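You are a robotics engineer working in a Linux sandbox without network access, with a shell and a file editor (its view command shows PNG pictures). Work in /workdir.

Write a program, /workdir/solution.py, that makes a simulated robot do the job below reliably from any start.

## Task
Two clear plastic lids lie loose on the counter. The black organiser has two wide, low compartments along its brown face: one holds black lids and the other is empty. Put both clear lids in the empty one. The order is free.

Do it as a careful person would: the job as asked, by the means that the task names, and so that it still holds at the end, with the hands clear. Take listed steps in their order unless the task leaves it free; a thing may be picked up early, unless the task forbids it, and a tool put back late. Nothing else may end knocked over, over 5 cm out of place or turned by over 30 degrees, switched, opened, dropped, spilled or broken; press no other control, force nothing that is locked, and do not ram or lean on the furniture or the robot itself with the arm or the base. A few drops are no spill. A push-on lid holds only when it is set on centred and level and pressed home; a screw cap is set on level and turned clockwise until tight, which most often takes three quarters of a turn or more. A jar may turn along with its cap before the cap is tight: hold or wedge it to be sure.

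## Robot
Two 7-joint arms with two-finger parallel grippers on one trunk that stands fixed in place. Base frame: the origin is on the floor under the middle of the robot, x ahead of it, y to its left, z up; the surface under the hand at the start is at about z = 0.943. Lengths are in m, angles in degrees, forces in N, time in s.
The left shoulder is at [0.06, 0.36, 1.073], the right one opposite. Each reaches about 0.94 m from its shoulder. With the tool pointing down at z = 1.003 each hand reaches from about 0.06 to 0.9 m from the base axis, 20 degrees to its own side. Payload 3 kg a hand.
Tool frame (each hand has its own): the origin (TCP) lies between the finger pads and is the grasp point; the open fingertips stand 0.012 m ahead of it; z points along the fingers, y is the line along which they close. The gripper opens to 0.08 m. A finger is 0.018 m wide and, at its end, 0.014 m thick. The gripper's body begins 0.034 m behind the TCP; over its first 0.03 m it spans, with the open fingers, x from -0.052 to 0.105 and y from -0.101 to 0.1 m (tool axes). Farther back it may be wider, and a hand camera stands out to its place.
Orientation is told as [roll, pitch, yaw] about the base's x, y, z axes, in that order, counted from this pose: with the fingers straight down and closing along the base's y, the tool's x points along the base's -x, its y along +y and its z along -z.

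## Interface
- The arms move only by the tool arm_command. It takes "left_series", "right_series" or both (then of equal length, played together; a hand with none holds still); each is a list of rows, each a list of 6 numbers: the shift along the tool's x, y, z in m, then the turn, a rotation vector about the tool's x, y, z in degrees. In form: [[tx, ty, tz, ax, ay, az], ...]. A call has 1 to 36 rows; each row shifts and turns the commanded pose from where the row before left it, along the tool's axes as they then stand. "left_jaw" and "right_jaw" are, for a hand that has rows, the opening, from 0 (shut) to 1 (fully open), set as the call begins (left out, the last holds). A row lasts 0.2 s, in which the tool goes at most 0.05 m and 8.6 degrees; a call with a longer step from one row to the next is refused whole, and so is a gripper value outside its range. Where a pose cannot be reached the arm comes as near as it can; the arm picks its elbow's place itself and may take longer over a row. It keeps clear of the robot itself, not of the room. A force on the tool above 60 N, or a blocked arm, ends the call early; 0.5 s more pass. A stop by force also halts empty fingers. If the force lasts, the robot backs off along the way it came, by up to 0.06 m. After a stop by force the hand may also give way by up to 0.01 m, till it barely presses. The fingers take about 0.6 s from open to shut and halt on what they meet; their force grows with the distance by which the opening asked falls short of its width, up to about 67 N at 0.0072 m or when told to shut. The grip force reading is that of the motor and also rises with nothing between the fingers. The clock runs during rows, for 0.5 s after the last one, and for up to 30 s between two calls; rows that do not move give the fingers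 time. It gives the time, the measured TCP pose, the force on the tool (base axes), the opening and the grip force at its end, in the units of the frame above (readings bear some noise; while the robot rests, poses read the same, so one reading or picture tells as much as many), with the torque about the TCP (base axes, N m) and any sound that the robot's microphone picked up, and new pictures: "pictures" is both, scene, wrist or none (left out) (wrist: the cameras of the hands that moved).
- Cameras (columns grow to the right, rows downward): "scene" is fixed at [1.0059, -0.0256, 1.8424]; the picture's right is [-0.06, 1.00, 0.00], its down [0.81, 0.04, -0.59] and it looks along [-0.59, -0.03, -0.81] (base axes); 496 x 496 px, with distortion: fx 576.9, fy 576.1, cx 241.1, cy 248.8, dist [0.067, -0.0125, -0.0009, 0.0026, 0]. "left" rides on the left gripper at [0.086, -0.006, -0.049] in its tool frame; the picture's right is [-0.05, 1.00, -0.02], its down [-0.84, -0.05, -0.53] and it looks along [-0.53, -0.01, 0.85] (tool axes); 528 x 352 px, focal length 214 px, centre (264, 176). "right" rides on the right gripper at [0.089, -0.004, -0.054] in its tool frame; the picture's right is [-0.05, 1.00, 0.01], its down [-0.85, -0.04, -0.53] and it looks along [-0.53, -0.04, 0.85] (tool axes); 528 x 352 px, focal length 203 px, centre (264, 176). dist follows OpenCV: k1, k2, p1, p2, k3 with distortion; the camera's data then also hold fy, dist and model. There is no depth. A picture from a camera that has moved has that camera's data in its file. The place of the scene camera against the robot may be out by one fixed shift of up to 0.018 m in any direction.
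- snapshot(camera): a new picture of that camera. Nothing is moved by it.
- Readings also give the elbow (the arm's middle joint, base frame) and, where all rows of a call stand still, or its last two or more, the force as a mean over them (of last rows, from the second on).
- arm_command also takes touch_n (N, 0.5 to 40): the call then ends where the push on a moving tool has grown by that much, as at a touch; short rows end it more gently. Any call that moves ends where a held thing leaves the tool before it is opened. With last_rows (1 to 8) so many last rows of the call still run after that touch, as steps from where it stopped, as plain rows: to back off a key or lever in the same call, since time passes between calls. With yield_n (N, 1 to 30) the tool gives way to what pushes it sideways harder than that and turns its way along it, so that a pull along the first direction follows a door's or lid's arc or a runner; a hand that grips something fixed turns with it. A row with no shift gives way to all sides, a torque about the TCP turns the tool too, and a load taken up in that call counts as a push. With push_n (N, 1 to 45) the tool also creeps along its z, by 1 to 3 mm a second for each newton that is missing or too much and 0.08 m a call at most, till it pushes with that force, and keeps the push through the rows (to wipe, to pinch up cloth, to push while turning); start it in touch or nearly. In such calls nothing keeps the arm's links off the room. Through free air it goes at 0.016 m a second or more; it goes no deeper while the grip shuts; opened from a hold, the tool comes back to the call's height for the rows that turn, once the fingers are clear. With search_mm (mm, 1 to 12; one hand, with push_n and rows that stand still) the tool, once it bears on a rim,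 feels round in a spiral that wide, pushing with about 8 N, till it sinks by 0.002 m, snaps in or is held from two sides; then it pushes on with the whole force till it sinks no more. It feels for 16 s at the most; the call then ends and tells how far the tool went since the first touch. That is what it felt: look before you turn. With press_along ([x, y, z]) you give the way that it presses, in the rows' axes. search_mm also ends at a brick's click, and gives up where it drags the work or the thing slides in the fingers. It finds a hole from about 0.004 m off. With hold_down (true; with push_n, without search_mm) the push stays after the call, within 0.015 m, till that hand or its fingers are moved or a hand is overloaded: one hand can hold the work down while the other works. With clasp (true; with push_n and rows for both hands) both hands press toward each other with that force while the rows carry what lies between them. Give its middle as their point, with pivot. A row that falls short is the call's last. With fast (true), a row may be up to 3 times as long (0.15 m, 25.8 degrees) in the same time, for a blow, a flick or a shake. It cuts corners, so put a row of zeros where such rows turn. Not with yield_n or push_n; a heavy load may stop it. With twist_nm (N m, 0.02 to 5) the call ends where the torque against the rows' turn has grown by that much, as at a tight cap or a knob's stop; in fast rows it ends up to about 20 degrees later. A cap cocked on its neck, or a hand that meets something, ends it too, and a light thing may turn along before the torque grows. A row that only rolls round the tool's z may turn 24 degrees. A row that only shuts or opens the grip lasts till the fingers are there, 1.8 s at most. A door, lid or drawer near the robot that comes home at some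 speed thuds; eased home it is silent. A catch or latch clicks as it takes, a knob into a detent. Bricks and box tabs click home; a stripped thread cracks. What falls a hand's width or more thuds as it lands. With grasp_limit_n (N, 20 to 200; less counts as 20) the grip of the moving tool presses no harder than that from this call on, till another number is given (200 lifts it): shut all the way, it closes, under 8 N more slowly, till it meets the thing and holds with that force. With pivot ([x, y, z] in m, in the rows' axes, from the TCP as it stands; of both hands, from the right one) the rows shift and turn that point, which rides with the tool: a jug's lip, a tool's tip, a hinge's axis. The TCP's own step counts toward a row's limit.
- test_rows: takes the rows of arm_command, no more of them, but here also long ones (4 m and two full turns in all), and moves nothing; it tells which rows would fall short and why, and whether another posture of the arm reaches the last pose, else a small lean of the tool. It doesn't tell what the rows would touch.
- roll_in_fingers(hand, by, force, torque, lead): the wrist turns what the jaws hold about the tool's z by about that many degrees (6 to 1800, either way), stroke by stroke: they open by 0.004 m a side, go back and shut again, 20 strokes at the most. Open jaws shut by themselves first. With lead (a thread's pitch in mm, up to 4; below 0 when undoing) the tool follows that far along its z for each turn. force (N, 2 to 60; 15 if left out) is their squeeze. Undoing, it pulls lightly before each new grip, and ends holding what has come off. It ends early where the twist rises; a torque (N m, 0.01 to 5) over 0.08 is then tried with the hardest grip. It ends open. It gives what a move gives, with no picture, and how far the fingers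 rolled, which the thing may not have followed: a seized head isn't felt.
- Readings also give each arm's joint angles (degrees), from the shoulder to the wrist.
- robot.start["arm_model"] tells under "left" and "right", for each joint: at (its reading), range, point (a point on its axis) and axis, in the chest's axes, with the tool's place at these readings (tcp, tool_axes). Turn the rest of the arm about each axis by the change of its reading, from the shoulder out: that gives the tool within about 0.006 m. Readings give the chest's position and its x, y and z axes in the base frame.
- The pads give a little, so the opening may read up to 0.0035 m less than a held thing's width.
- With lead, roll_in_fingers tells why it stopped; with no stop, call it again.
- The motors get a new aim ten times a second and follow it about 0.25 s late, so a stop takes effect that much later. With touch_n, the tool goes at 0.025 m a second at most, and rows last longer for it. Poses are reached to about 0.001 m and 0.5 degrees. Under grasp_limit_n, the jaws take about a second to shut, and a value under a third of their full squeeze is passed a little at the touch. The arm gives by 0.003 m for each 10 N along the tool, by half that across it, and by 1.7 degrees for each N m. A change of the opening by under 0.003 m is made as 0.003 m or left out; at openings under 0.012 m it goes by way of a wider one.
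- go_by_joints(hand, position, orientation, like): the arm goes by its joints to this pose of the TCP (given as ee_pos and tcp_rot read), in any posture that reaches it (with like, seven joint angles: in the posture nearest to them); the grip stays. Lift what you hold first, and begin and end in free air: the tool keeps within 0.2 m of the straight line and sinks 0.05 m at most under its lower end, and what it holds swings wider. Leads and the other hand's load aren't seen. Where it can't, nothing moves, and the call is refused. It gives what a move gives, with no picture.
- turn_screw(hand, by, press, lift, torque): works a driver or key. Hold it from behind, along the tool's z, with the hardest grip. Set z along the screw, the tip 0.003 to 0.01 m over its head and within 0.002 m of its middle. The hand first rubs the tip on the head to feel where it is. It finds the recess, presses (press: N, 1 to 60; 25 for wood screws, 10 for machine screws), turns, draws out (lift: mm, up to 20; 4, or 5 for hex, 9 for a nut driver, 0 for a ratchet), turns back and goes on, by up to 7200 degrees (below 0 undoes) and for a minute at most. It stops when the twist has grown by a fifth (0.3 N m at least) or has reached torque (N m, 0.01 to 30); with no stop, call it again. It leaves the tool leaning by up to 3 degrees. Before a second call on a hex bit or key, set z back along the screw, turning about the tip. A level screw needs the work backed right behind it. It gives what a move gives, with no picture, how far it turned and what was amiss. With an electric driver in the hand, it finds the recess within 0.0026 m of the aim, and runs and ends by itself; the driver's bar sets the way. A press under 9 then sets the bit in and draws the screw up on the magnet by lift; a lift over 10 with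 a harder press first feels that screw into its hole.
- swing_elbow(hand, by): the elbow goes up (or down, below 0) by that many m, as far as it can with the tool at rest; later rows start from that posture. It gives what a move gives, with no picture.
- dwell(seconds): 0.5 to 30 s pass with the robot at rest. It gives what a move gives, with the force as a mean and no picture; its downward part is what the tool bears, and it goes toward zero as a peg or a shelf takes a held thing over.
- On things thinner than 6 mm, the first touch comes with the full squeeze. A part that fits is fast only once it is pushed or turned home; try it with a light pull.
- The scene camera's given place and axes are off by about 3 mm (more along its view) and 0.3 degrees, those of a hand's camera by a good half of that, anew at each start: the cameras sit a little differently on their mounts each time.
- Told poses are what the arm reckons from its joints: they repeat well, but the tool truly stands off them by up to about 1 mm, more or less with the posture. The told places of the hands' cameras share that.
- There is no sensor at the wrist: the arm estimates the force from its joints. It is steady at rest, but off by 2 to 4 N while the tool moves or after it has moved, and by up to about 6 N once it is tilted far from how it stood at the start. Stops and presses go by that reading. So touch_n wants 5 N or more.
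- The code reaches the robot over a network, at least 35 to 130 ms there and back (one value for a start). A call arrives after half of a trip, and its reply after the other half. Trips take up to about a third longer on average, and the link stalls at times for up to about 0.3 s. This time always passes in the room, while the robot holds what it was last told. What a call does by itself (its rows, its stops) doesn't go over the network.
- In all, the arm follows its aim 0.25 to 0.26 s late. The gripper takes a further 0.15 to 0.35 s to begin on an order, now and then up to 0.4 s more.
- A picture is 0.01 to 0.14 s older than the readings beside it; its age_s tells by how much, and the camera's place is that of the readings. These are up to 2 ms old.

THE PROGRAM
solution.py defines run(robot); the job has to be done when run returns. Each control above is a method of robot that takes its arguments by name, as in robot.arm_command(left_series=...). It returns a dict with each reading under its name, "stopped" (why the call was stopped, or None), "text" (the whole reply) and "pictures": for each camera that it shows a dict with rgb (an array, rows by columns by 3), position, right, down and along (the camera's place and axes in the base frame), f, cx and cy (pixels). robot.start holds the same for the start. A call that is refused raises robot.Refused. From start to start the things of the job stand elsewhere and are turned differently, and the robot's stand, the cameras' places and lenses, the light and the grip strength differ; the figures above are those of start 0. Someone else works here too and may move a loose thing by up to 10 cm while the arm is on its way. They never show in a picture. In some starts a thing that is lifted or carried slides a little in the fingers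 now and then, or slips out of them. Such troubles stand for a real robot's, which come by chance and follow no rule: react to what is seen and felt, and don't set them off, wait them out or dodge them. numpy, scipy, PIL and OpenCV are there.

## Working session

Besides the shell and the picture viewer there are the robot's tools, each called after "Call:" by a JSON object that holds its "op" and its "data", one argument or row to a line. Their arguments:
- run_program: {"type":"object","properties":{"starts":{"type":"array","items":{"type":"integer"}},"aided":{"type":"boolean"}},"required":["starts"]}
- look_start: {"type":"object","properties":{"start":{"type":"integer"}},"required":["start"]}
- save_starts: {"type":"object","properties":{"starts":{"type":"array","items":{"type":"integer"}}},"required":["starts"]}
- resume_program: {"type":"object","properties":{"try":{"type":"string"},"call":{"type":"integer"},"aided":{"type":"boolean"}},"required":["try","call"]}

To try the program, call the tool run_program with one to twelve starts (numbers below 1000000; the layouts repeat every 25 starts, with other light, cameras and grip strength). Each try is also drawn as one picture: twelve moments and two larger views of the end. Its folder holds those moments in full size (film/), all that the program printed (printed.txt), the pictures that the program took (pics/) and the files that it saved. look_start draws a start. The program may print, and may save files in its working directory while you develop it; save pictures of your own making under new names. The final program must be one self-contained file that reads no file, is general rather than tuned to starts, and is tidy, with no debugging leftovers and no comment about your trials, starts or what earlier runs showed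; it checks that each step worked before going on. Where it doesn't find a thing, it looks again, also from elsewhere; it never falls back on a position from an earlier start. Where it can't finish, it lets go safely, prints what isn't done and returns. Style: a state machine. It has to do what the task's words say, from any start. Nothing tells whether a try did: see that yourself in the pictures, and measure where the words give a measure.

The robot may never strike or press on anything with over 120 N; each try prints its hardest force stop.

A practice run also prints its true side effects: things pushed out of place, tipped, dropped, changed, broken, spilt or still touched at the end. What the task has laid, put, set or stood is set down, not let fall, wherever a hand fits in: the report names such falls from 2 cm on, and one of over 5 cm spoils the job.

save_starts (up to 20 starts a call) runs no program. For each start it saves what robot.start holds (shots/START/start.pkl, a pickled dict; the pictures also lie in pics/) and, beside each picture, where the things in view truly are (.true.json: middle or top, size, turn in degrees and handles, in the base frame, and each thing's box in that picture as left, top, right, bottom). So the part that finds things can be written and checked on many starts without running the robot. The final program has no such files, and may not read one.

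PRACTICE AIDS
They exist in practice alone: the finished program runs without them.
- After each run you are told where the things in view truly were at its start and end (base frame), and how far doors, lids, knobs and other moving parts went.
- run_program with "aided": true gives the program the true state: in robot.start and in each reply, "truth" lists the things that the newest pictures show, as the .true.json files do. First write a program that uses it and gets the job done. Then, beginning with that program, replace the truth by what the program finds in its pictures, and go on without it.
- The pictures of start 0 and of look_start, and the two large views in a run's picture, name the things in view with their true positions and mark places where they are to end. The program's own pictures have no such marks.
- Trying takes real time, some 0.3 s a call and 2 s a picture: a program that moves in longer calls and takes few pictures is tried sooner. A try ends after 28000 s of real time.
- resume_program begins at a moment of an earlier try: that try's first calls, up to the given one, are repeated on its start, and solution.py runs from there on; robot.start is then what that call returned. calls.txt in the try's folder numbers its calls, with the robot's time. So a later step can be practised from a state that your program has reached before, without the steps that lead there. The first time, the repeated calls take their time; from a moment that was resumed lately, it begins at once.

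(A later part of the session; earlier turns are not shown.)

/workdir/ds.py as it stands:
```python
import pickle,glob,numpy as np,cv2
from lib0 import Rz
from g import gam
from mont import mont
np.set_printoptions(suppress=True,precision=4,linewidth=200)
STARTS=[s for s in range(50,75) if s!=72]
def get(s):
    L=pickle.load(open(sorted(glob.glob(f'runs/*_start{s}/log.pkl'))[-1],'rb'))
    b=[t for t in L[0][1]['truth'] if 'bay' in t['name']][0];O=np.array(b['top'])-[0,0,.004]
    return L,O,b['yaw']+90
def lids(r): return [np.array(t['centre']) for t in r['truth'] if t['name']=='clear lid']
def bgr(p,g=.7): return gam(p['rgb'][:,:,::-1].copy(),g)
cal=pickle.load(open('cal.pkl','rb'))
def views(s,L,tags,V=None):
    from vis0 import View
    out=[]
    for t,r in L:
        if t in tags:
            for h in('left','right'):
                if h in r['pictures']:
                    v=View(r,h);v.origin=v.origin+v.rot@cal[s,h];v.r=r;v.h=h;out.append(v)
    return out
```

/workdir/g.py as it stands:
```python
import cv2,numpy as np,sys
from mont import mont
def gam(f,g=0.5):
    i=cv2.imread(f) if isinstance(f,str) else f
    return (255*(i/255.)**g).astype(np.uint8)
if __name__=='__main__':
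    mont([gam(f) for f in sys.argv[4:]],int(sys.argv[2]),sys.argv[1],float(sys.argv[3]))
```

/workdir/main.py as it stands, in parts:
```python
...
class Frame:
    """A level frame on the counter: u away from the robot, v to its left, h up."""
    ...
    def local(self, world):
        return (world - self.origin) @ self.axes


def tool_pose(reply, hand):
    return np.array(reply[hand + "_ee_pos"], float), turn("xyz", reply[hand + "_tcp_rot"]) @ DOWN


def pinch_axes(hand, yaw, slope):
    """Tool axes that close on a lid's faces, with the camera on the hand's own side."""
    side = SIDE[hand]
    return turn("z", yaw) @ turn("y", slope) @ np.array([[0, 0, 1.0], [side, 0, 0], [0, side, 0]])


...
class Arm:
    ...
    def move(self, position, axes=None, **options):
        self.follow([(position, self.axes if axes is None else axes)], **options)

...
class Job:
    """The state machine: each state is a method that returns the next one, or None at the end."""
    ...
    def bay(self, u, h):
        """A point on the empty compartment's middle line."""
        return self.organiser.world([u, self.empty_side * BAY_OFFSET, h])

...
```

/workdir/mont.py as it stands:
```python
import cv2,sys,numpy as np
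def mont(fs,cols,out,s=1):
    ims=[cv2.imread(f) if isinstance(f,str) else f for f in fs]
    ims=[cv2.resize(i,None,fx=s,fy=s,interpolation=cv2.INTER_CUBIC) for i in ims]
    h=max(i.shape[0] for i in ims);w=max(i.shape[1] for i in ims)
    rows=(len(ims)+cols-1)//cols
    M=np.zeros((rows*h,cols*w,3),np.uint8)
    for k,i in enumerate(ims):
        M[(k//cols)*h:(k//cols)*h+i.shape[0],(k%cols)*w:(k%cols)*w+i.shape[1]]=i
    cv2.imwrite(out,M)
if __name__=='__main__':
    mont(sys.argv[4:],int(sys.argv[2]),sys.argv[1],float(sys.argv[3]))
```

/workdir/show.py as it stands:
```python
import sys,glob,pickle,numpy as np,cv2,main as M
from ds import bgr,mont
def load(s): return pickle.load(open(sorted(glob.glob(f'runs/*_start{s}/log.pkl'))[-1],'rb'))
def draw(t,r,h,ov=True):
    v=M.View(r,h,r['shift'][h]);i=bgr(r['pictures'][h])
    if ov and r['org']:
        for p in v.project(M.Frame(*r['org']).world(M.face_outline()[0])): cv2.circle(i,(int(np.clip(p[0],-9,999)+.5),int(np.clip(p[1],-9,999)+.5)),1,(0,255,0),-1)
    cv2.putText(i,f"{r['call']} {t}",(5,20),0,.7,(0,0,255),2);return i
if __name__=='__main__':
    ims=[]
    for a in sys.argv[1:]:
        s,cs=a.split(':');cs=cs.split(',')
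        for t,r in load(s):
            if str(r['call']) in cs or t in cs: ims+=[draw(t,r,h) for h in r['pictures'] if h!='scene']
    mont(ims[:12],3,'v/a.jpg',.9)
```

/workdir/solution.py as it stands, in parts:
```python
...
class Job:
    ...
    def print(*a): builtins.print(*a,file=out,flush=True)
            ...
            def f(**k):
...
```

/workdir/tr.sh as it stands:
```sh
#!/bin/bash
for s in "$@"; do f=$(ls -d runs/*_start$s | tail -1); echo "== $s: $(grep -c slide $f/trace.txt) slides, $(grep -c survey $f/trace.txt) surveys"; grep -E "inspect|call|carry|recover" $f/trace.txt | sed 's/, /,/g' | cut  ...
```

```bash
cd /workdir && bash tr.sh 106 109 111 112 116 118 120 124
```

```text
== 106: 4 slides, 1 surveys
42 carry l 0.0041 [([0.0,-0.008,0.026],63)] 
51 inspect l  [([0.054,0.065,0.013],0),([-0.235,0.016,0.009],0)]  fit 0.77[-22   3] lean 0.24 haze 0.44
77 carry l 0.0038 [([0.001,-0.011,0.026],67)] 
86 inspect l  [([0.06,0.064,0.013],0),([0.06,0.064,0.018],0)]  fit 0.61[-16   1] lean 0.22 haze 0.61
== 109: 4 slides, 1 surveys
38 carry l 0.004 [([-0.0,-0.008,0.027],62)] 
47 inspect l  [([0.054,0.066,0.013],0),([-0.189,0.122,0.009],0)]  fit 0.82[-22   7] lean 0.26 haze 0.53
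73 carry l 0.0046 [([-0.0,-0.008,0.027],63)] 
82 inspect l  [([0.054,0.066,0.013],0),([0.061,0.065,0.021],9)]  fit 0.63[-21   6] lean 0.25 haze 0.71
== 111: 5 slides, 1 surveys
42 carry l 0.0035 [([-0.001,-0.008,0.026],62)] 
51 inspect l  [([0.053,0.066,0.012],0),([-0.117,0.141,0.008],0)]  fit 0.76[-21   8] lean 0.21 haze 0.36
82 carry l 0.0035 [([-0.0,-0.009,0.027],62)] 
91 inspect l  [([0.057,0.066,0.012],0),([0.057,0.066,0.018],0)]  fit 0.59[-18   6] lean 0.22 haze 0.56
== 112: 5 slides, 1 surveys
42 carry l 0.0042 [([-0.0,-0.008,0.026],62)] 
51 inspect l  [([0.054,0.067,0.013],0),([-0.071,0.094,0.009],0)]  fit 0.75[-22  -3] lean 0.22 haze 0.44
86 carry l 0.0046 [([-0.0,-0.008,0.025],62)] 
95 inspect l  [([0.056,0.066,0.013],0),([0.064,0.065,0.021],9)]  fit 0.58[-18  -4] lean 0.31 haze 0.68
== 116: 5 slides, 1 surveys
48 carry r 0.0045 [([-0.001,0.007,0.026],62)] 
57 inspect r  [([-0.079,-0.241,0.009],0),([0.053,0.066,0.013],0)]  fit 0.76[-23   7] lean 0.20 haze 0.36
85 carry l 0.0038 [([-0.001,-0.007,0.025],62)] 
94 inspect l  [([0.063,0.068,0.021],10),([0.054,0.07,0.013],0)]  fit 0.61[-22   7] lean 0.27 haze 0.64
== 118: 6 slides, 1 surveys
40 carry r 0.0036 [([0.0,0.008,0.025],62)] 
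49 inspect r  [([0.053,0.063,0.013],0),([-0.079,-0.063,0.009],0)]  fit 0.78[-23   5] lean 0.27 haze 0.37
86 carry r 0.0042 [([0.001,0.009,0.027],63)] 
95 inspect r  [([0.054,0.063,0.013],0),([0.06,0.062,0.02],9)]  fit 0.66[-23   5] lean 0.22 haze 0.53
== 120: 4 slides, 1 surveys
33 carry r 0.0035 [([-0.0,0.008,0.026],62)] 
42 inspect r  [([-0.07,0.039,0.009],0),([0.054,0.071,0.013],0)]  fit 0.76[-23   2] lean 0.21 haze 0.37
76 carry l 0.0047 [([-0.001,-0.01,0.025],68)] 
85 inspect l  [([0.057,0.07,0.019],0),([0.056,0.07,0.013],0)]  fit 0.69[-20  -3] lean 0.29 haze 0.64
== 124: 5 slides, 1 surveys
38 carry l 0.0048 [([0.001,-0.009,0.026],65)] 
47 inspect l  [([-0.102,0.082,0.009],0),([0.056,0.07,0.013],0)]  fit 0.79[-21   6] lean 0.20 haze 0.56
80 carry l 0.0043 [([-0.0,-0.007,0.026],62)] 
89 inspect l  [([0.066,0.069,0.021],9),([0.057,0.069,0.013],0)]  fit 0.63[-19   5] lean 0.23 haze 0.74
```

Call:
{"op": "run_program", "data": {
  "starts": [113,114,115,117,119,121,122,123,125,126,127,128],
  "aided": true
}}

```text
start 113: the program ran to its end; ended at 198 s after 82 calls; force stops 0; side effects: none; picture: runs/017_start113/film.png
truly, at the start (base frame, m): clear lid middle [0.335, -0.129, 0.944], turned -88.0 degrees; organiser front left bay top [0.642, 0.024, 0.938], turned -94.0 degrees; clear lid middle [0.327, 0.135, 0.944], turned -100.0 degrees; black lid middle [0.621, -0.118, 1.027], turned -116.0 degrees; black lid middle [0.621, -0.118, 1.019], turned 98.0 degrees; black lid middle [0.621, -0.118, 1.011], turned -4.0 degrees; paper cup middle [0.759, -0.126, 1.105], turned -12.0 degrees; black lid middle [0.621, -0.118, 1.003], turned 143.0 degrees; black lid middle [0.621, -0.117, 0.995], turned -26.0 degrees; black lid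 middle [0.621, -0.117, 0.987], turned 8.0 degrees; black lid middle [0.621, -0.117, 0.979], turned 86.0 degrees; black lid middle [0.621, -0.117, 0.971], turned -83.0 degrees; black lid middle [0.621, -0.117, 0.963], turned -139.0 degrees; black lid middle [0.621, -0.117, 0.955], turned -15.0 degrees; paper cup middle [0.765, -0.021, 1.105], turned 169.0 degrees; black lid middle [0.621, -0.117, 0.947], turned -116.0 degrees
truly, at the end (base frame, m): clear lid middle [0.626, 0.026, 0.948], turned -96.0 degrees; clear lid middle [0.626, 0.026, 0.953], turned -105.0 degrees; clear plastic cup middle [0.452, -0.588, 0.987], turned 5.0 degrees; clear plastic cup middle [0.551, -0.503, 0.987], turned -62.0 degrees; paper cup middle [0.572, 0.57, 0.98], turned -51.0 degrees; lid middle [0.624, -0.765, 1.144], turned -88.0 degrees; clear plastic cup middle [0.616, -0.644, 0.987], turned -59.0 degrees
truly, parts that move: top counter chest drawer slides from 0 (shut) to 475 (open) mm: 0 at the start, 0 to 0 on the way, 0 at the end; second counter chest drawer slides from 0 (shut) to 475 (open) mm: 0 at the start, 0 to 0 on the way, 0 at the end
Done: both clear lids lie in the compartment that was empty.

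start 114: the program ran to its end; ended at 228 s after 94 calls; force stops 0; side effects: none; picture: runs/017_start114/film.png
truly, at the start (base frame, m): clear lid middle [0.624, -0.011, 0.952], turned -5.0 degrees; organiser front left bay top [0.834, -0.079, 0.947], turned -81.0 degrees; clear lid middle [0.694, 0.205, 0.952], turned -102.0 degrees
truly, at the end (base frame, m): clear lid middle [0.821, -0.076, 0.956], turned 17.0 degrees; organiser front left bay top [0.834, -0.079, 0.947], turned -81.0 degrees; clear lid middle [0.821, -0.077, 0.962], turned -97.0 degrees; clear plastic cup middle [0.582, -0.55, 0.995], turned -58.0 degrees; clear plastic cup middle [0.461, -0.675, 0.995], turned -64.0 degrees
truly, parts that move: top counter chest drawer slides from 0 (shut) to 475 (open) mm: 0 at the start, 0 to 0 on the way, 0 at the end; second counter chest drawer slides from 0 (shut) to 475 (open) mm: 0 at the start, 0 to 0 on the way, 0 at the end
Done: both clear lids lie in the compartment that was empty.

start 115: the program ran to its end; ended at 227 s after 86 calls; force stops 0; side effects: none; picture: runs/017_start115/film.png
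truly, at the start (base frame, m): clear lid middle [0.671, 0.001, 0.95], turned 10.0 degrees; organiser front left bay top [0.862, 0.164, 0.944], turned -78.0 degrees; clear lid middle [0.565, 0.226, 0.95], turned -59.0 degrees; paper cup middle [0.652, 0.512, 0.986], turned -42.0 degrees
truly, at the end (base frame, m): clear lid middle [0.87, 0.158, 0.954], turned 12.0 degrees; organiser front left bay top [0.862, 0.164, 0.944], turned -78.0 degrees; clear lid middle [0.843, 0.152, 0.965], turned -57.0 degrees; clear plastic cup middle [0.533, -0.617, 0.993], turned -10.0 degrees; clear plastic cup middle [0.605, -0.491, 0.993], turned -41.0 degrees; paper cup middle [0.652, 0.512, 0.986], turned -42.0 degrees
truly, parts that move: top counter chest drawer slides from 0 (shut) to 475 (open) mm: 0 at the start, 0 to 0 on the way, 0 at the end; second counter chest drawer slides from 0 (shut) to 475 (open) mm: 0 at the start, 0 to 0 on the way, 0 at the end
Done: both clear lids lie in the compartment that was empty.

start 117: the program ran to its end; ended at 246 s after 101 calls; force stops 0; side effects: none; picture: runs/017_start117/film.png
truly, at the start (base frame, m): clear lid middle [0.646, -0.269, 0.941], turned -46.0 degrees; organiser front left bay top [0.881, -0.02, 0.935], turned -72.0 degrees; clear lid middle [0.69, 0.159, 0.941], turned 134.0 degrees
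truly, at the end (base frame, m): clear lid middle [0.871, -0.021, 0.952], turned -19.0 degrees; organiser front left bay top [0.881, -0.02, 0.935], turned -72.0 degrees; clear lid middle [0.866, -0.019, 0.945], turned 153.0 degrees; clear plastic cup middle [0.531, -0.633, 0.984], turned -37.0 degrees; clear plastic cup middle [0.662, -0.443, 0.984], turned -146.0 degrees
truly, parts that move: top counter chest drawer slides from 0 (shut) to 475 (open) mm: 0 at the start, 0 to 0 on the way, 0 at the end; second counter chest drawer slides from 0 (shut) to 475 (open) mm: 0 at the start, 0 to 0 on the way, 0 at the end
Done: both clear lids lie in the compartment that was empty.

start 119: the program ran to its end; ended at 254 s after 104 calls; force stops 0; side effects: none; picture: runs/017_start119/film.png
truly, at the start (base frame, m): clear lid middle [0.585, 0.004, 0.958], turned 63.0 degrees; organiser front left bay top [0.809, 0.214, 0.953], turned -105.0 degrees; clear lid middle [0.558, 0.292, 0.958], turned -46.0 degrees
truly, at the end (base frame, m): clear lid middle [0.797, 0.22, 0.968], turned 39.0 degrees; organiser front left bay top [0.809, 0.214, 0.953], turned -105.0 degrees; clear lid middle [0.798, 0.22, 0.962], turned -67.0 degrees; clear plastic cup middle [0.482, -0.608, 1.002], turned 6.0 degrees; paper cup middle [0.557, 0.588, 0.995], turned -97.0 degrees; clear plastic cup middle [0.632, -0.474, 1.002], turned -125.0 degrees; clear plastic cup middle [0.602, -0.587, 1.002], turned -107.0 degrees; lid middle [0.629, -0.743, 1.159], turned -88.0 degrees
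truly, parts that move: top counter chest drawer slides from 0 (shut) to 475 (open) mm: 0 at the start, 0 to 0 on the way, 0 at the end; second counter chest drawer slides from 0 (shut) to 475 (open) mm: 0 at the start, 0 to 0 on the way, 0 at the end
Done: both clear lids lie in the compartment that was empty.

start 121: the program ran to its end; ended at 240 s after 99 calls; force stops 0; side effects: none; picture: runs/017_start121/film.png
truly, at the start (base frame, m): clear lid middle [0.666, -0.193, 0.946], turned -157.0 degrees; organiser front left bay top [0.818, -0.089, 0.94], turned -69.0 degrees; clear lid middle [0.622, -0.032, 0.946], turned -78.0 degrees; clear plastic cup middle [0.595, -0.493, 0.989], turned -71.0 degrees
truly, at the end (base frame, m): clear lid middle [0.808, -0.093, 0.958], turned -136.0 degrees; organiser front left bay top [0.818, -0.089, 0.94], turned -69.0 degrees; clear lid middle [0.801, -0.095, 0.95], turned -60.0 degrees; paper cup middle [0.561, 0.55, 0.983], turned -43.0 degrees; clear plastic cup middle [0.595, -0.493, 0.989], turned -71.0 degrees; clear plastic cup middle [0.536, -0.649, 0.989], turned -15.0 degrees; paper cup middle [0.584, 0.667, 0.983], turned -15.0 degrees; clear plastic cup middle [0.679, -0.586, 0.989], turned -53.0 degrees
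truly, parts that move: top counter chest drawer slides from 0 (shut) to 475 (open) mm: 0 at the start, 0 to 0 on the way, 0 at the end; second counter chest drawer slides from 0 (shut) to 475 (open) mm: 0 at the start, 0 to 0 on the way, 0 at the end
Done: both clear lids lie in the compartment that was empty.

start 122: the program ran to its end; ended at 241 s after 96 calls; force stops 0; side effects: none; picture: runs/017_start122/film.png
truly, at the start (base frame, m): clear lid middle [0.521, -0.154, 0.949], turned 150.0 degrees; organiser front left bay top [0.776, 0.131, 0.944], turned -88.0 degrees; clear lid middle [0.489, 0.246, 0.949], turned -6.0 degrees
truly, at the end (base frame, m): clear lid middle [0.756, 0.135, 0.953], turned 150.0 degrees; organiser front left bay top [0.776, 0.131, 0.944], turned -88.0 degrees; clear lid middle [0.763, 0.133, 0.961], turned -13.0 degrees; clear plastic cup middle [0.494, -0.565, 0.993], turned 35.0 degrees; clear plastic cup middle [0.632, -0.405, 0.993], turned -103.0 degrees; paper cup middle [0.601, 0.626, 0.986], turned -80.0 degrees
truly, parts that move: top counter chest drawer slides from 0 (shut) to 475 (open) mm: 0 at the start, 0 to 0 on the way, 0 at the end; second counter chest drawer slides from 0 (shut) to 475 (open) mm: 0 at the start, 0 to 0 on the way, 0 at the end
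Done: both clear lids lie in the compartment that was empty.

start 123: the program ran to its end; ended at 241 s after 94 calls; force stops 0; side effects: none; picture: runs/017_start123/film.png
truly, at the start (base frame, m): clear lid middle [0.591, -0.273, 0.944], turned 43.0 degrees; organiser front left bay top [0.854, -0.076, 0.938], turned -108.0 degrees; clear lid middle [0.611, 0.089, 0.944], turned 154.0 degrees
truly, at the end (base frame, m): clear lid middle [0.843, -0.073, 0.955], turned 25.0 degrees; organiser front left bay top [0.854, -0.076, 0.938], turned -108.0 degrees; clear lid middle [0.837, -0.069, 0.948], turned 128.0 degrees; clear plastic cup middle [0.41, -0.591, 0.987], turned -69.0 degrees; clear plastic cup middle [0.578, -0.577, 0.987], turned -104.0 degrees; clear plastic cup middle [0.531, -0.703, 0.987], turned -73.0 degrees; paper cup middle [0.626, 0.655, 0.98], turned -43.0 degrees
truly, parts that move: second counter chest drawer slides from 0 (shut) to 475 (open) mm: 0 at the start, 0 to 0 on the way, 0 at the end; top counter chest drawer slides from 0 (shut) to 475 (open) mm: 0 at the start, 0 to 0 on the way, 0 at the end
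Done: both clear lids lie in the compartment that was empty.

start 125: the program ran to its end; ended at 264 s after 111 calls; force stops 0; side effects: none; picture: runs/017_start125/film.png
truly, at the start (base frame, m): clear lid middle [0.563, -0.234, 0.952], turned -61.0 degrees; organiser front left bay top [0.733, -0.016, 0.947], turned -99.0 degrees; clear lid middle [0.571, 0.155, 0.952], turned 103.0 degrees
truly, at the end (base frame, m): clear lid middle [0.723, -0.013, 0.964], turned -63.0 degrees; organiser front left bay top [0.733, -0.016, 0.947], turned -99.0 degrees; clear lid middle [0.716, -0.011, 0.956], turned 94.0 degrees; clear plastic cup middle [0.502, -0.564, 0.995], turned -129.0 degrees; clear plastic cup middle [0.392, -0.66, 0.995], turned -14.0 degrees; clear plastic cup middle [0.56, -0.728, 0.995], turned -89.0 degrees
truly, parts that move: top counter chest drawer slides from 0 (shut) to 475 (open) mm: 0 at the start, 0 to 0 on the way, 0 at the end; second counter chest drawer slides from 0 (shut) to 475 (open) mm: 0 at the start, 0 to 0 on the way, 0 at the end
Done: both clear lids lie in the compartment that was empty.

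start 126: the program ran to its end; ended at 214 s after 83 calls; force stops 0; side effects: none; picture: runs/017_start126/film.png
truly, at the start (base frame, m): clear lid middle [0.488, -0.219, 0.955], turned -150.0 degrees; organiser front left bay top [0.904, -0.014, 0.949], turned -88.0 degrees; clear lid middle [0.555, -0.068, 0.955], turned -176.0 degrees
truly, at the end (base frame, m): clear lid middle [0.902, -0.026, 0.959], turned 106.0 degrees; organiser front left bay top [0.904, -0.014, 0.949], turned -88.0 degrees; clear lid middle [0.882, -0.012, 0.97], turned -165.0 degrees; clear plastic cup middle [0.455, -0.691, 0.998], turned -21.0 degrees; clear plastic cup middle [0.612, -0.596, 0.998], turned -132.0 degrees
truly, parts that move: top counter chest drawer slides from 0 (shut) to 475 (open) mm: 0 at the start, 0 to 0 on the way, 0 at the end; second counter chest drawer slides from 0 (shut) to 475 (open) mm: 0 at the start, 0 to 0 on the way, 0 at the end
Done: both clear lids lie in the compartment that was empty.

start 127: the program ran to its end; ended at 257 s after 105 calls; force stops 0; side effects: none; picture: runs/017_start127/film.png
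truly, at the start (base frame, m): clear lid middle [0.558, -0.168, 0.951], turned -172.0 degrees; organiser front left bay top [0.762, 0.025, 0.945], turned -95.0 degrees; clear lid middle [0.557, 0.119, 0.951], turned 57.0 degrees; black lid middle [0.738, -0.117, 1.034], turned -117.0 degrees; black lid middle [0.738, -0.116, 1.026], turned 97.0 degrees; black lid middle [0.738, -0.116, 1.018], turned -4.0 degrees; black lid middle [0.738, -0.116, 1.01], turned 142.0 degrees; black lid middle [0.738, -0.116, 1.002], turned -27.0 degrees
truly, at the end (base frame, m): clear lid middle [0.727, -0.011, 1.01], turned 123.0 degrees; organiser front left bay top [0.763, 0.025, 0.945], turned -95.0 degrees; clear lid middle [0.77, 0.008, 0.955], turned 30.0 degrees; clear plastic cup middle [0.437, -0.644, 0.994], turned -39.0 degrees; clear plastic cup middle [0.565, -0.525, 0.994], turned -106.0 degrees
truly, parts that move: top counter chest drawer slides from 0 (shut) to 475 (open) mm: 0 at the start, 0 to 0 on the way, 0 at the end; second counter chest drawer slides from 0 (shut) to 475 (open) mm: 0 at the start, 0 to 0 on the way, 0 at the end
Not done: 1 of 2 clear lids not seen lying in the compartment.

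start 128: the program ran to its end; ended at 224 s after 90 calls; force stops 0; side effects: none; picture: runs/017_start128/film.png
truly, at the start (base frame, m): clear lid middle [0.648, -0.084, 0.957], turned 88.0 degrees; organiser front left bay top [0.87, 0.189, 0.951], turned -81.0 degrees; clear lid middle [0.588, 0.107, 0.957], turned -29.0 degrees; paper cup middle [0.68, 0.568, 0.993], turned -142.0 degrees
truly, at the end (base frame, m): clear lid middle [0.873, 0.176, 0.961], turned 93.0 degrees; organiser front left bay top [0.877, 0.188, 0.951], turned -81.0 degrees; clear lid middle [0.861, 0.149, 1.006], turned -54.0 degrees; clear plastic cup middle [0.479, -0.617, 1.0], turned -63.0 degrees; clear plastic cup middle [0.586, -0.466, 1.0], turned -43.0 degrees; paper cup middle [0.68, 0.568, 0.993], turned -142.0 degrees
truly, parts that move: top counter chest drawer slides from 0 (shut) to 475 (open) mm: 0 at the start, 0 to 0 on the way, 0 at the end; second counter chest drawer slides from 0 (shut) to 475 (open) mm: 0 at the start, 0 to 0 on the way, 0 at the end
Done: both clear lids lie in the compartment that was empty.
```

```bash
cd /workdir && bash tr.sh 113 114 115 117 119 121 122 123 125 126 127 128 | sed -E 's/\(\[-0[^)]*\),?//g'
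```

```text
== 113: 2 slides, 1 surveys
39 carry l 0.0046 [] 
48 inspect l  [([0.054,0.067,0.013],0),]  fit 0.79[-23   2] lean 0.20 haze 0.39
69 carry r 0.0036 [] 
78 inspect r  [([0.057,0.064,0.013],0),([0.057,0.064,0.018],0)]  fit 0.67[-19   0] lean 0.26 haze 0.54
== 114: 4 slides, 1 surveys
44 carry r 0.0042 [] 
53 inspect r  [([0.059,0.068,0.013],0),]  fit 0.78[-18   0] lean 0.22 haze 0.35
81 carry r 0.0035 [] 
90 inspect r  [([0.061,0.069,0.013],0),([0.061,0.068,0.019],0)]  fit 0.68[-15  -1] lean 0.25 haze 0.62
== 115: 4 slides, 1 surveys
38 carry l 0.0033 [([0.0,-0.008,0.026],62)] 
47 inspect l  [([0.074,0.07,0.013],0),]  fit 0.82[-2  1] lean 0.20 haze 0.37
73 carry l 0.0044 [] 
82 inspect l  [([0.08,0.06,0.013],0),([0.052,0.059,0.024],13)]  fit 0.62[ 5 -8] lean 0.26 haze 0.69
== 117: 5 slides, 1 surveys
44 carry r 0.0038 [] 
53 inspect r  [([0.059,0.067,0.013],0)]  fit 0.84[-17  -3] lean 0.20 haze 0.41
88 carry l 0.0038 [([0.001,-0.008,0.026],63)] 
97 inspect l  [([0.064,0.068,0.02],6),([0.059,0.072,0.013],0)]  fit 0.71[-16  -2] lean 0.21 haze 0.68
== 119: 7 slides, 1 surveys
42 carry l 0.004 [] 
51 inspect l  [([0.059,0.068,0.013],0)]  fit 0.84[-16   6] lean 0.26 haze 0.43
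91 carry l 0.0043 [([0.0,-0.008,0.026],62)] 
100 inspect l  [([0.061,0.07,0.019],0),([0.062,0.07,0.013],0)]  fit 0.54[-14   6] lean 0.24 haze 0.59
== 121: 5 slides, 1 surveys
42 carry l 0.0044 [([0.0,-0.008,0.025],62)] 
51 inspect l  [([0.053,0.067,0.013],0)]  fit 0.78[-21  -8] lean 0.22 haze 0.46
86 carry l 0.0041 [([0.001,-0.008,0.026],62)] 
95 inspect l  [([0.063,0.066,0.021],8),([0.055,0.067,0.013],0)]  fit 0.57[-19  -8] lean 0.31 haze 0.71
== 122: 5 slides, 1 surveys
42 carry l 0.0036 [([0.001,-0.008,0.025],62)] 
51 inspect l  [([0.054,0.07,0.013],0),]  fit 0.77[-23   1] lean 0.21 haze 0.37
83 carry r 0.004 [([0.001,0.008,0.027],62)] 
92 inspect r  [([0.054,0.069,0.013],0),([0.061,0.067,0.021],7)]  fit 0.56[-22   3] lean 0.20 haze 0.69
== 123: 4 slides, 1 surveys
44 carry r 0.0043 [([0.0,0.008,0.025],63)] 
53 inspect r  [([0.054,0.066,0.013],0)]  fit 0.80[-21   7] lean 0.20 haze 0.44
81 carry l 0.0041 [([0.001,-0.009,0.026],64)] 
90 inspect l  [([0.061,0.066,0.02],8),([0.054,0.068,0.013],0)]  fit 0.66[-21   8] lean 0.26 haze 0.79
== 125: 6 slides, 1 surveys
50 carry r 0.0042 [([0.001,0.007,0.026],62)] 
59 inspect r  [([0.056,0.066,0.013],0)]  fit 0.72[-21   3] lean 0.20 haze 0.33
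94 carry l 0.0039 [] 
107 inspect l  [([0.064,0.068,0.021],8),([0.056,0.069,0.013],0)]  fit 0.59[-20   4] lean 0.25 haze 0.64
== 126: 3 slides, 1 surveys
35 carry l 0.0038 [([0.0,-0.009,0.026],62)] 
44 inspect l  [([0.066,0.054,0.013],0),]  fit 0.87[ -8 -14] lean 0.26 haze 0.59
70 carry l 0.0042 [([0.0,-0.008,0.026],62)] 
79 inspect l  [([0.07,0.054,0.013],0),([0.051,0.069,0.024],13)]  fit 0.66[ -5 -13] lean 0.28 haze 0.90
== 127: 4 slides, 4 surveys
41 carry r 0.0046 [] 
50 inspect r  [([0.061,0.068,0.013],0)]  fit 0.76[-16   3] lean 0.22 haze 0.36
78 carry l 0.0038 [([0.0,-0.008,0.026],62)] 
87 inspect l  [([0.043,0.033,0.068],60),([0.084,0.056,0.013],0)]  fit 0.77[  6 -14] lean 0.26 haze 0.36
== 128: 4 slides, 1 surveys
42 carry l 0.0044 [([0.0,-0.007,0.027],62)] 
51 inspect l  [([0.054,0.066,0.013],0),]  fit 0.76[-22  -6] lean 0.21 haze 0.36
77 carry l 0.0044 [] 
86 inspect l  [([0.075,0.062,0.013],0),([0.059,0.037,0.058],36)]  fit 0.70[ 0 -7] lean 0.28 haze 0.48
```

```bash
cd /workdir && python3 show.py 127:stand,inspect 128:stand,inspect 126:stand,inspect && python3 - <<'EOF'
from show import *
np.set_printoptions(suppress=True)
for s in (127,128,126,115,125):
    L=load(s)
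    for i,(t,r) in enumerate(L):
        if t=='carry': h=min(M.SIDE,key=lambda h:r[h+'_grip_width'])
        if t in('stand','flatten') and r['call']>60:
            o=M.Frame(*r['org']);p,a=M.tool_pose(r,h);print(s,t,r['call'],o.local(p).round(4),r[h+'_grip_width'],r[h+'_ft_force'],(r['stopped'] or '')[:90],r.get('heard',''))
EOF
```

```text
127 stand 81 [-0.0155  0.0664  0.1288] 0.0038 [1.6, -0.9, 0.2]  
127 stand 82 [0.0089 0.0669 0.0842] 0.0038 [0.0, -2.0, 0.7]  
127 stand 83 [0.009  0.0673 0.0841] 0.0597 [0.2, -2.1, 0.7]  
127 stand 84 [-0.0256  0.0671  0.112 ] 0.0597 [2.9, -1.0, -1.2]  
127 flatten 85 [-0.0366  0.067   0.0977] 0.0 [3.4, -1.5, -0.9]  
127 flatten 86 [0.0257 0.0668 0.0604] 0.0 [0.8, -2.4, -0.4]  
127 flatten 87 [-0.005   0.0665  0.0902] 0.0 [1.6, -1.0, -2.2]  
128 stand 80 [-0.0158  0.0672  0.1289] 0.0044 [-1.6, -2.5, 2.9]  
128 stand 81 [0.0089 0.0664 0.084 ] 0.0041 [-1.1, -2.3, 2.3]  
128 stand 82 [0.0088 0.0664 0.0837] 0.0602 [-0.7, -1.8, 2.0]  
128 stand 83 [-0.0257  0.0673  0.1117] 0.0602 [0.2, -2.7, 2.1]  
128 flatten 84 [-0.037   0.0668  0.0979] 0.0 [-0.1, -2.1, 1.9]  
128 flatten 85 [0.0248 0.0673 0.061 ] 0.0 [0.0, -2.0, 2.7]  
128 flatten 86 [-0.0044  0.0669  0.0902] 0.0 [-0.8, -2.3, 1.9]  
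126 stand 73 [-0.0158  0.0678  0.1299] 0.0042 [0.7, 1.6, -0.1]  
126 stand 74 [0.01   0.0682 0.0847] 0.0042 [0.4, 1.8, -0.5]  
126 stand 75 [0.01   0.068  0.0843] 0.0602 [1.3, 1.7, -0.4]  
126 stand 76 [-0.0254  0.0673  0.1116] 0.0602 [1.2, 1.8, -0.6]  
126 flatten 77 [-0.0366  0.0666  0.0982] 0.0 [1.9, 1.2, -0.4]  
126 flatten 78 [0.0247 0.0672 0.0606] 0.0 [0.9, 1.7, -1.7]  
126 flatten 79 [-0.0043  0.067   0.0895] 0.0 [2.0, 1.2, -1.0]  
115 stand 76 [-0.0124  0.0672  0.1286] 0.0044 [1.1, -0.7, 0.2]  
115 stand 77 [0.0133 0.0676 0.0841] 0.0044 [1.2, -2.4, -0.4]  
115 stand 78 [0.0132 0.0676 0.0841] 0.0599 [1.3, -2.5, -0.4]  
115 stand 79 [-0.0219  0.0664  0.1112] 0.0599 [1.7, -1.9, -0.6]  
115 flatten 80 [-0.0328  0.067   0.0981] 0.0 [0.4, 0.0, -1.7]  
115 flatten 81 [0.0253 0.067  0.0615] 0.0 [1.8, -1.0, -1.2]  
115 flatten 82 [-0.0047  0.067   0.0895] 0.0 [1.4, -2.0, -0.9]  
125 stand 97 [-0.0157  0.0676  0.1293] 0.0039 [0.5, 0.0, 1.9]  
125 stand 98 [-0.0145  0.0795  0.1585] 0.0039 [0.2, 0.7, 0.6]  
125 stand 99 [-0.0155  0.0673  0.1295] 0.0039 [-0.1, 0.7, 0.9]  
125 stand 100 [-0.0162  0.055   0.1589] 0.0039 [1.3, 1.1, -0.9]  
125 stand 101 [-0.015   0.0676  0.13  ] 0.0036 [-0.2, -0.2, 0.8]  
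125 stand 102 [0.0093 0.0676 0.0847] 0.0036 [0.4, 0.4, 0.5]  
125 stand 103 [0.0093 0.067  0.0845] 0.0596 [0.3, -0.2, 0.3]  
125 stand 104 [-0.026   0.067   0.1121] 0.0596 [1.4, -1.1, 0.7]  
125 flatten 105 [-0.0372  0.0669  0.0977] 0.0 [-0.6, 0.0, 1.7]  
125 flatten 106 [0.0256 0.0673 0.0603] 0.0 [-0.1, 1.1, 1.3]  
125 flatten 107 [-0.0052  0.0674  0.0897] 0.0 [0.8, -0.7, -0.2]  
```

View /workdir/v/a.jpg

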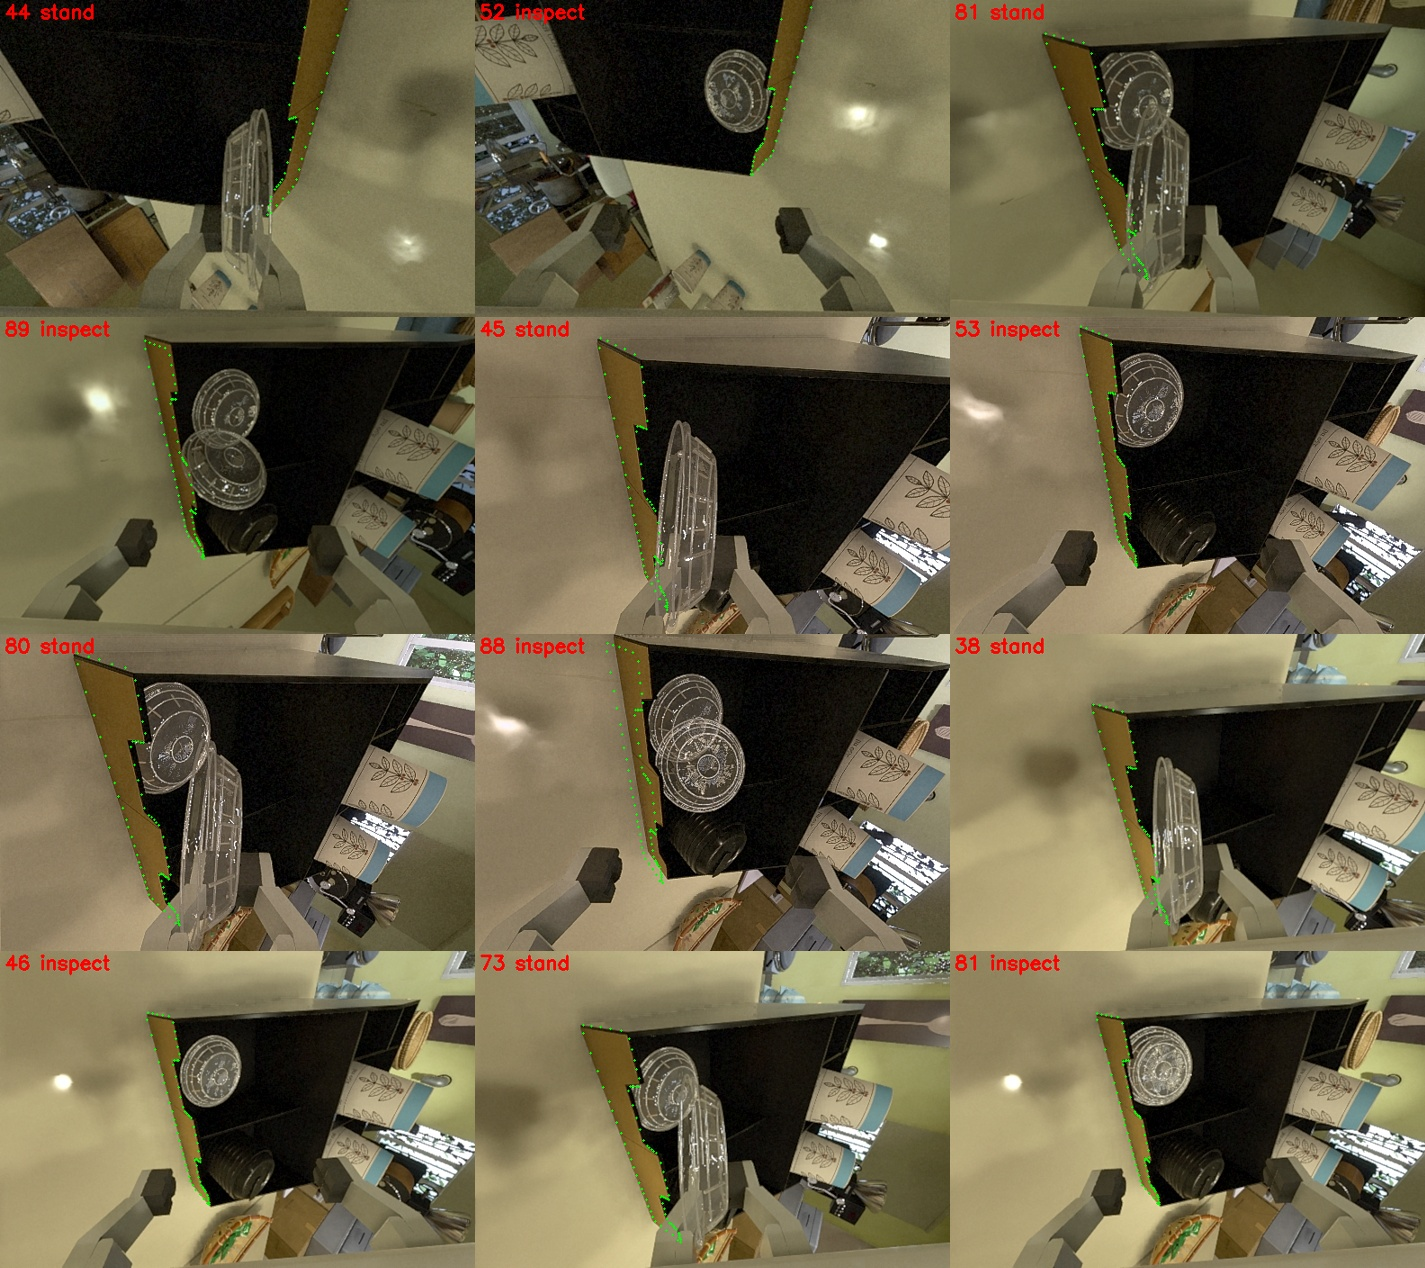

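```bash
cd /workdir && cat > exp_head.txt <<'EOF'

np.set_printoptions(suppress=True, precision=4, linewidth=200)
def setup(robot,hand,org):
    job=Job(robot);job.arm=job.arms[hand];job.organiser=Frame(*org);job.empty_side=1
    def tell(tag=''):
        a=job.arm;o=job.organiser
        print(tag,(o.local(a.position)*1e3).round(),a.width,[((o.local(np.array(t['centre']))*1e3).round().astype(int).tolist(),t['tilt']) for t in a.reply['truth'] if t['name']=='clear lid' and o.local(np.array(t['centre']))[0]>-.04])
    return job,job.arm,tell
EOF
python3 - <<'EOF'
from show import *
o=[r for t,r in load(128) if r['call']==83][0]['org']
open('solution.py','w').write(open('main.py').read()+open('exp_head.txt').read()+f'''
def run(robot):
    job,arm,tell=setup(robot,'left',({o[0].tolist()},{float(o[1])}))
    ax=pinch_axes('left',job.organiser.yaw,44)
    arm.move(arm.position,look=True);tell()
    arm.move(job.bay(-.037,.098),ax,opening=0,rest=4,look=True);tell()
    for u,h in ((-.027,.086),(-.018,.073),(-.008,.061),(.003,.061),(.015,.061),(.025,.061),(.01,.075),(-.005,.09),(-.015,.12)):
        arm.move(job.bay(u,h),ax,step=.003,look=True);tell()
''')
EOF
```

```text
(no output)
```

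Call:
{"op": "resume_program", "data": {
  "try": "runs/017_start128",
  "call": 83,
  "aided": true
}}

```text
start 128: the program ran to its end; ended at 226 s after 11 calls; force stops 0; side effects: none; picture: runs/018_start128/film.png
truly, at the start (base frame, m): clear lid middle [0.648, -0.084, 0.957], turned 88.0 degrees; organiser front left bay top [0.87, 0.189, 0.951], turned -81.0 degrees; clear lid middle [0.588, 0.107, 0.957], turned -29.0 degrees; paper cup middle [0.68, 0.568, 0.993], turned -142.0 degrees
truly, at the end (base frame, m): clear lid middle [0.87, 0.173, 0.961], turned 96.0 degrees; organiser front left bay top [0.873, 0.188, 0.951], turned -81.0 degrees; clear lid middle [0.857, 0.147, 1.007], turned -56.0 degrees; black lid middle [0.883, 0.044, 1.04], turned -104.0 degrees; black lid middle [0.883, 0.044, 1.032], turned 110.0 degrees; black lid middle [0.883, 0.044, 1.024], turned 9.0 degrees; black lid middle [0.883, 0.045, 1.016], turned 155.0 degrees; black lid middle [0.883, 0.045, 1.008], turned -14.0 degrees; black lid middle [0.883, 0.045, 1.0], turned 20.0 degrees; black lid middle [0.883, 0.045, 0.992], turned 99.0 degrees; black lid middle [0.883, 0.046, 0.984], turned -70.0 degrees; black lid middle [0.883, 0.046, 0.976], turned -126.0 degrees; black cup organiser middle [0.943, 0.132, 1.03], turned -81.0 degrees; paper cup middle [1.003, 0.171, 1.099], turned -133.0 degrees; paper cup middle [1.003, 0.171, 1.109], turned -156.0 degrees; paper cup middle [1.003, 0.171, 1.118], turned -178.0 degrees
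 [-26.  67. 112.] 0.0602 [([54, 75, 13], 0), ([21, 67, 57], 33)]
 [-37.  67.  98.] 0.0 [([54, 75, 13], 0), ([21, 67, 57], 33)]
 [-27.  67.  86.] 0.0 [([54, 75, 13], 0), ([25, 66, 55], 31)]
 [-18.  67.  73.] 0.0 [([54, 75, 13], 0), ([33, 63, 49], 22)]
 [-8. 67. 61.] 0.0 [([55, 75, 13], 0), ([46, 51, 60], 28)]
 [ 3. 67. 61.] 0.0 [([66, 62, 13], 0), ([47, 40, 65], 48)]
 [15. 67. 61.] 0.0 [([71, 59, 13], 0), ([54, 36, 59], 37)]
 [25. 67. 61.] 0.0 [([71, 59, 13], 0), ([54, 36, 59], 37)]
 [10. 67. 75.] 0.0 [([71, 59, 13], 0), ([54, 36, 59], 37)]
 [-5. 67. 90.] 0.0 [([71, 59, 13], 0), ([54, 36, 59], 37)]
 [-15.  67. 120.] 0.0 [([71, 59, 13], 0), ([54, 36, 59], 37)]
```

```bash
cd /workdir && python3 - <<'EOF'
import glob,cv2
from mont import mont
from g import gam
fs=sorted(glob.glob('runs/018_start128/pics/*left.png'));print([f.split('/')[-1] for f in fs])
mont([gam(f,.7) for f in fs[-10:-4]],3,'v/a.jpg',.9)
EOF
```

```text
['111_left.png', '112_left.png', '113_left.png', '114_left.png', '115_left.png', '117_left.png', '118_left.png', '119_left.png', '120_left.png', '121_left.png', '122_left.png']
```

View /workdir/v/a.jpg

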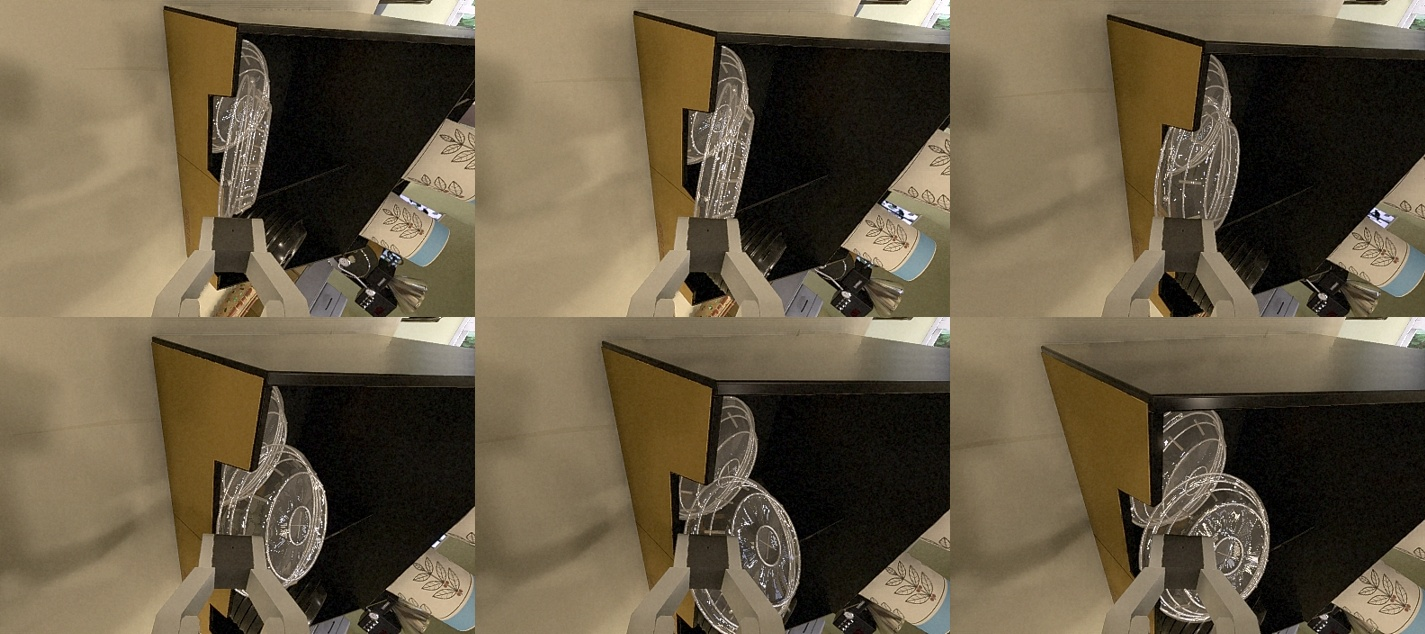

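```bash
cd /workdir && python3 - <<'EOF'
from show import *
o=[r for t,r in load(128) if r['call']==83][0]['org']
open('solution.py','w').write(open('main.py').read()+open('exp_head.txt').read()+f'''
def run(robot):
    job,arm,tell=setup(robot,'left',({o[0].tolist()},{float(o[1])}))
    ax=pinch_axes('left',job.organiser.yaw,44)
    arm.move(job.bay(-.046,.081),ax,opening=0,rest=4,look=True);tell()
    for u,h in ((-.034,.079),(-.022,.0765),(-.01,.074),(.002,.072),(-.028,.072),(-.028,.061),(-.01,.061),(.003,.061),(.015,.061),(.025,.061),(-.005,.09)):
        arm.move(job.bay(u,h),ax,step=.003,look=True);tell()
''')
EOF
```

```text
(no output)
```

Call:
{"op": "resume_program", "data": {
  "try": "runs/017_start128",
  "call": 83,
  "aided": true
}}

```text
start 128: the program ran to its end; ended at 229 s after 12 calls; force stops 0; side effects: none; picture: runs/019_start128/film.png
truly, at the start (base frame, m): clear lid middle [0.648, -0.084, 0.957], turned 88.0 degrees; organiser front left bay top [0.87, 0.189, 0.951], turned -81.0 degrees; clear lid middle [0.588, 0.107, 0.957], turned -29.0 degrees; paper cup middle [0.68, 0.568, 0.993], turned -142.0 degrees
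truly, at the end (base frame, m): clear lid middle [0.862, 0.185, 0.961], turned 96.0 degrees; organiser front left bay top [0.874, 0.189, 0.951], turned -81.0 degrees; clear lid middle [0.859, 0.177, 0.969], turned -48.0 degrees; black lid middle [0.884, 0.045, 1.032], turned 110.0 degrees; black lid middle [0.884, 0.045, 1.024], turned 9.0 degrees; black lid middle [0.884, 0.045, 1.04], turned -104.0 degrees; black lid middle [0.884, 0.046, 1.016], turned 155.0 degrees; black lid middle [0.884, 0.046, 1.008], turned -14.0 degrees; black cup organiser middle [0.944, 0.133, 1.03], turned -81.0 degrees; paper cup middle [1.004, 0.171, 1.099], turned -133.0 degrees; paper cup middle [1.004, 0.171, 1.109], turned -156.0 degrees; paper cup middle [1.004, 0.171, 1.118], turned -178.0 degrees; paper cup middle [1.02, 0.067, 1.099], turned -89.0 degrees; paper cup middle [1.02, 0.067, 1.109], turned -44.0 degrees; paper cup middle [1.02, 0.067, 1.118], turned 1.0 degrees; top counter chest drawer middle [0.591, 0.134, 0.811], slid to 0.0 (shut 0.0, open 0.475)
truly, parts that move: top counter chest drawer slides from 0 (shut) to 475 (open) mm: 0 at the start, 0 to 0 on the way, 0 at the end
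 [-46.  67.  81.] 0.0 [([54, 75, 13], 0), ([21, 67, 57], 33)]
 [-34.  67.  79.] 0.0 [([54, 75, 13], 0), ([25, 66, 55], 31)]
 [-22.  67.  77.] 0.0 [([54, 75, 13], 0), ([29, 64, 50], 22)]
 [-10.  67.  74.] 0.0 [([55, 75, 13], 0), ([39, 60, 49], 22)]
 [ 2. 67. 73.] 0.0 [([64, 72, 13], 0), ([49, 59, 51], 24)]
 [-28.  67.  72.] 0.0 [([65, 72, 13], 0), ([52, 57, 53], 28)]
 [-28.  67.  61.] 0.0 [([65, 72, 13], 0), ([52, 57, 53], 28)]
 [-10.  67.  61.] 0.0 [([65, 72, 13], 0), ([52, 57, 53], 28)]
 [ 3. 67. 61.] 0.0 [([65, 72, 13], 0), ([61, 65, 21], 9)]
 [15. 67. 61.] 0.0 [([65, 72, 13], 0), ([61, 65, 21], 9)]
 [25. 67. 61.] 0.0 [([65, 72, 13], 0), ([61, 65, 21], 9)]
 [-5. 67. 90.] 0.0 [([65, 72, 13], 0), ([61, 65, 21], 9)]
```

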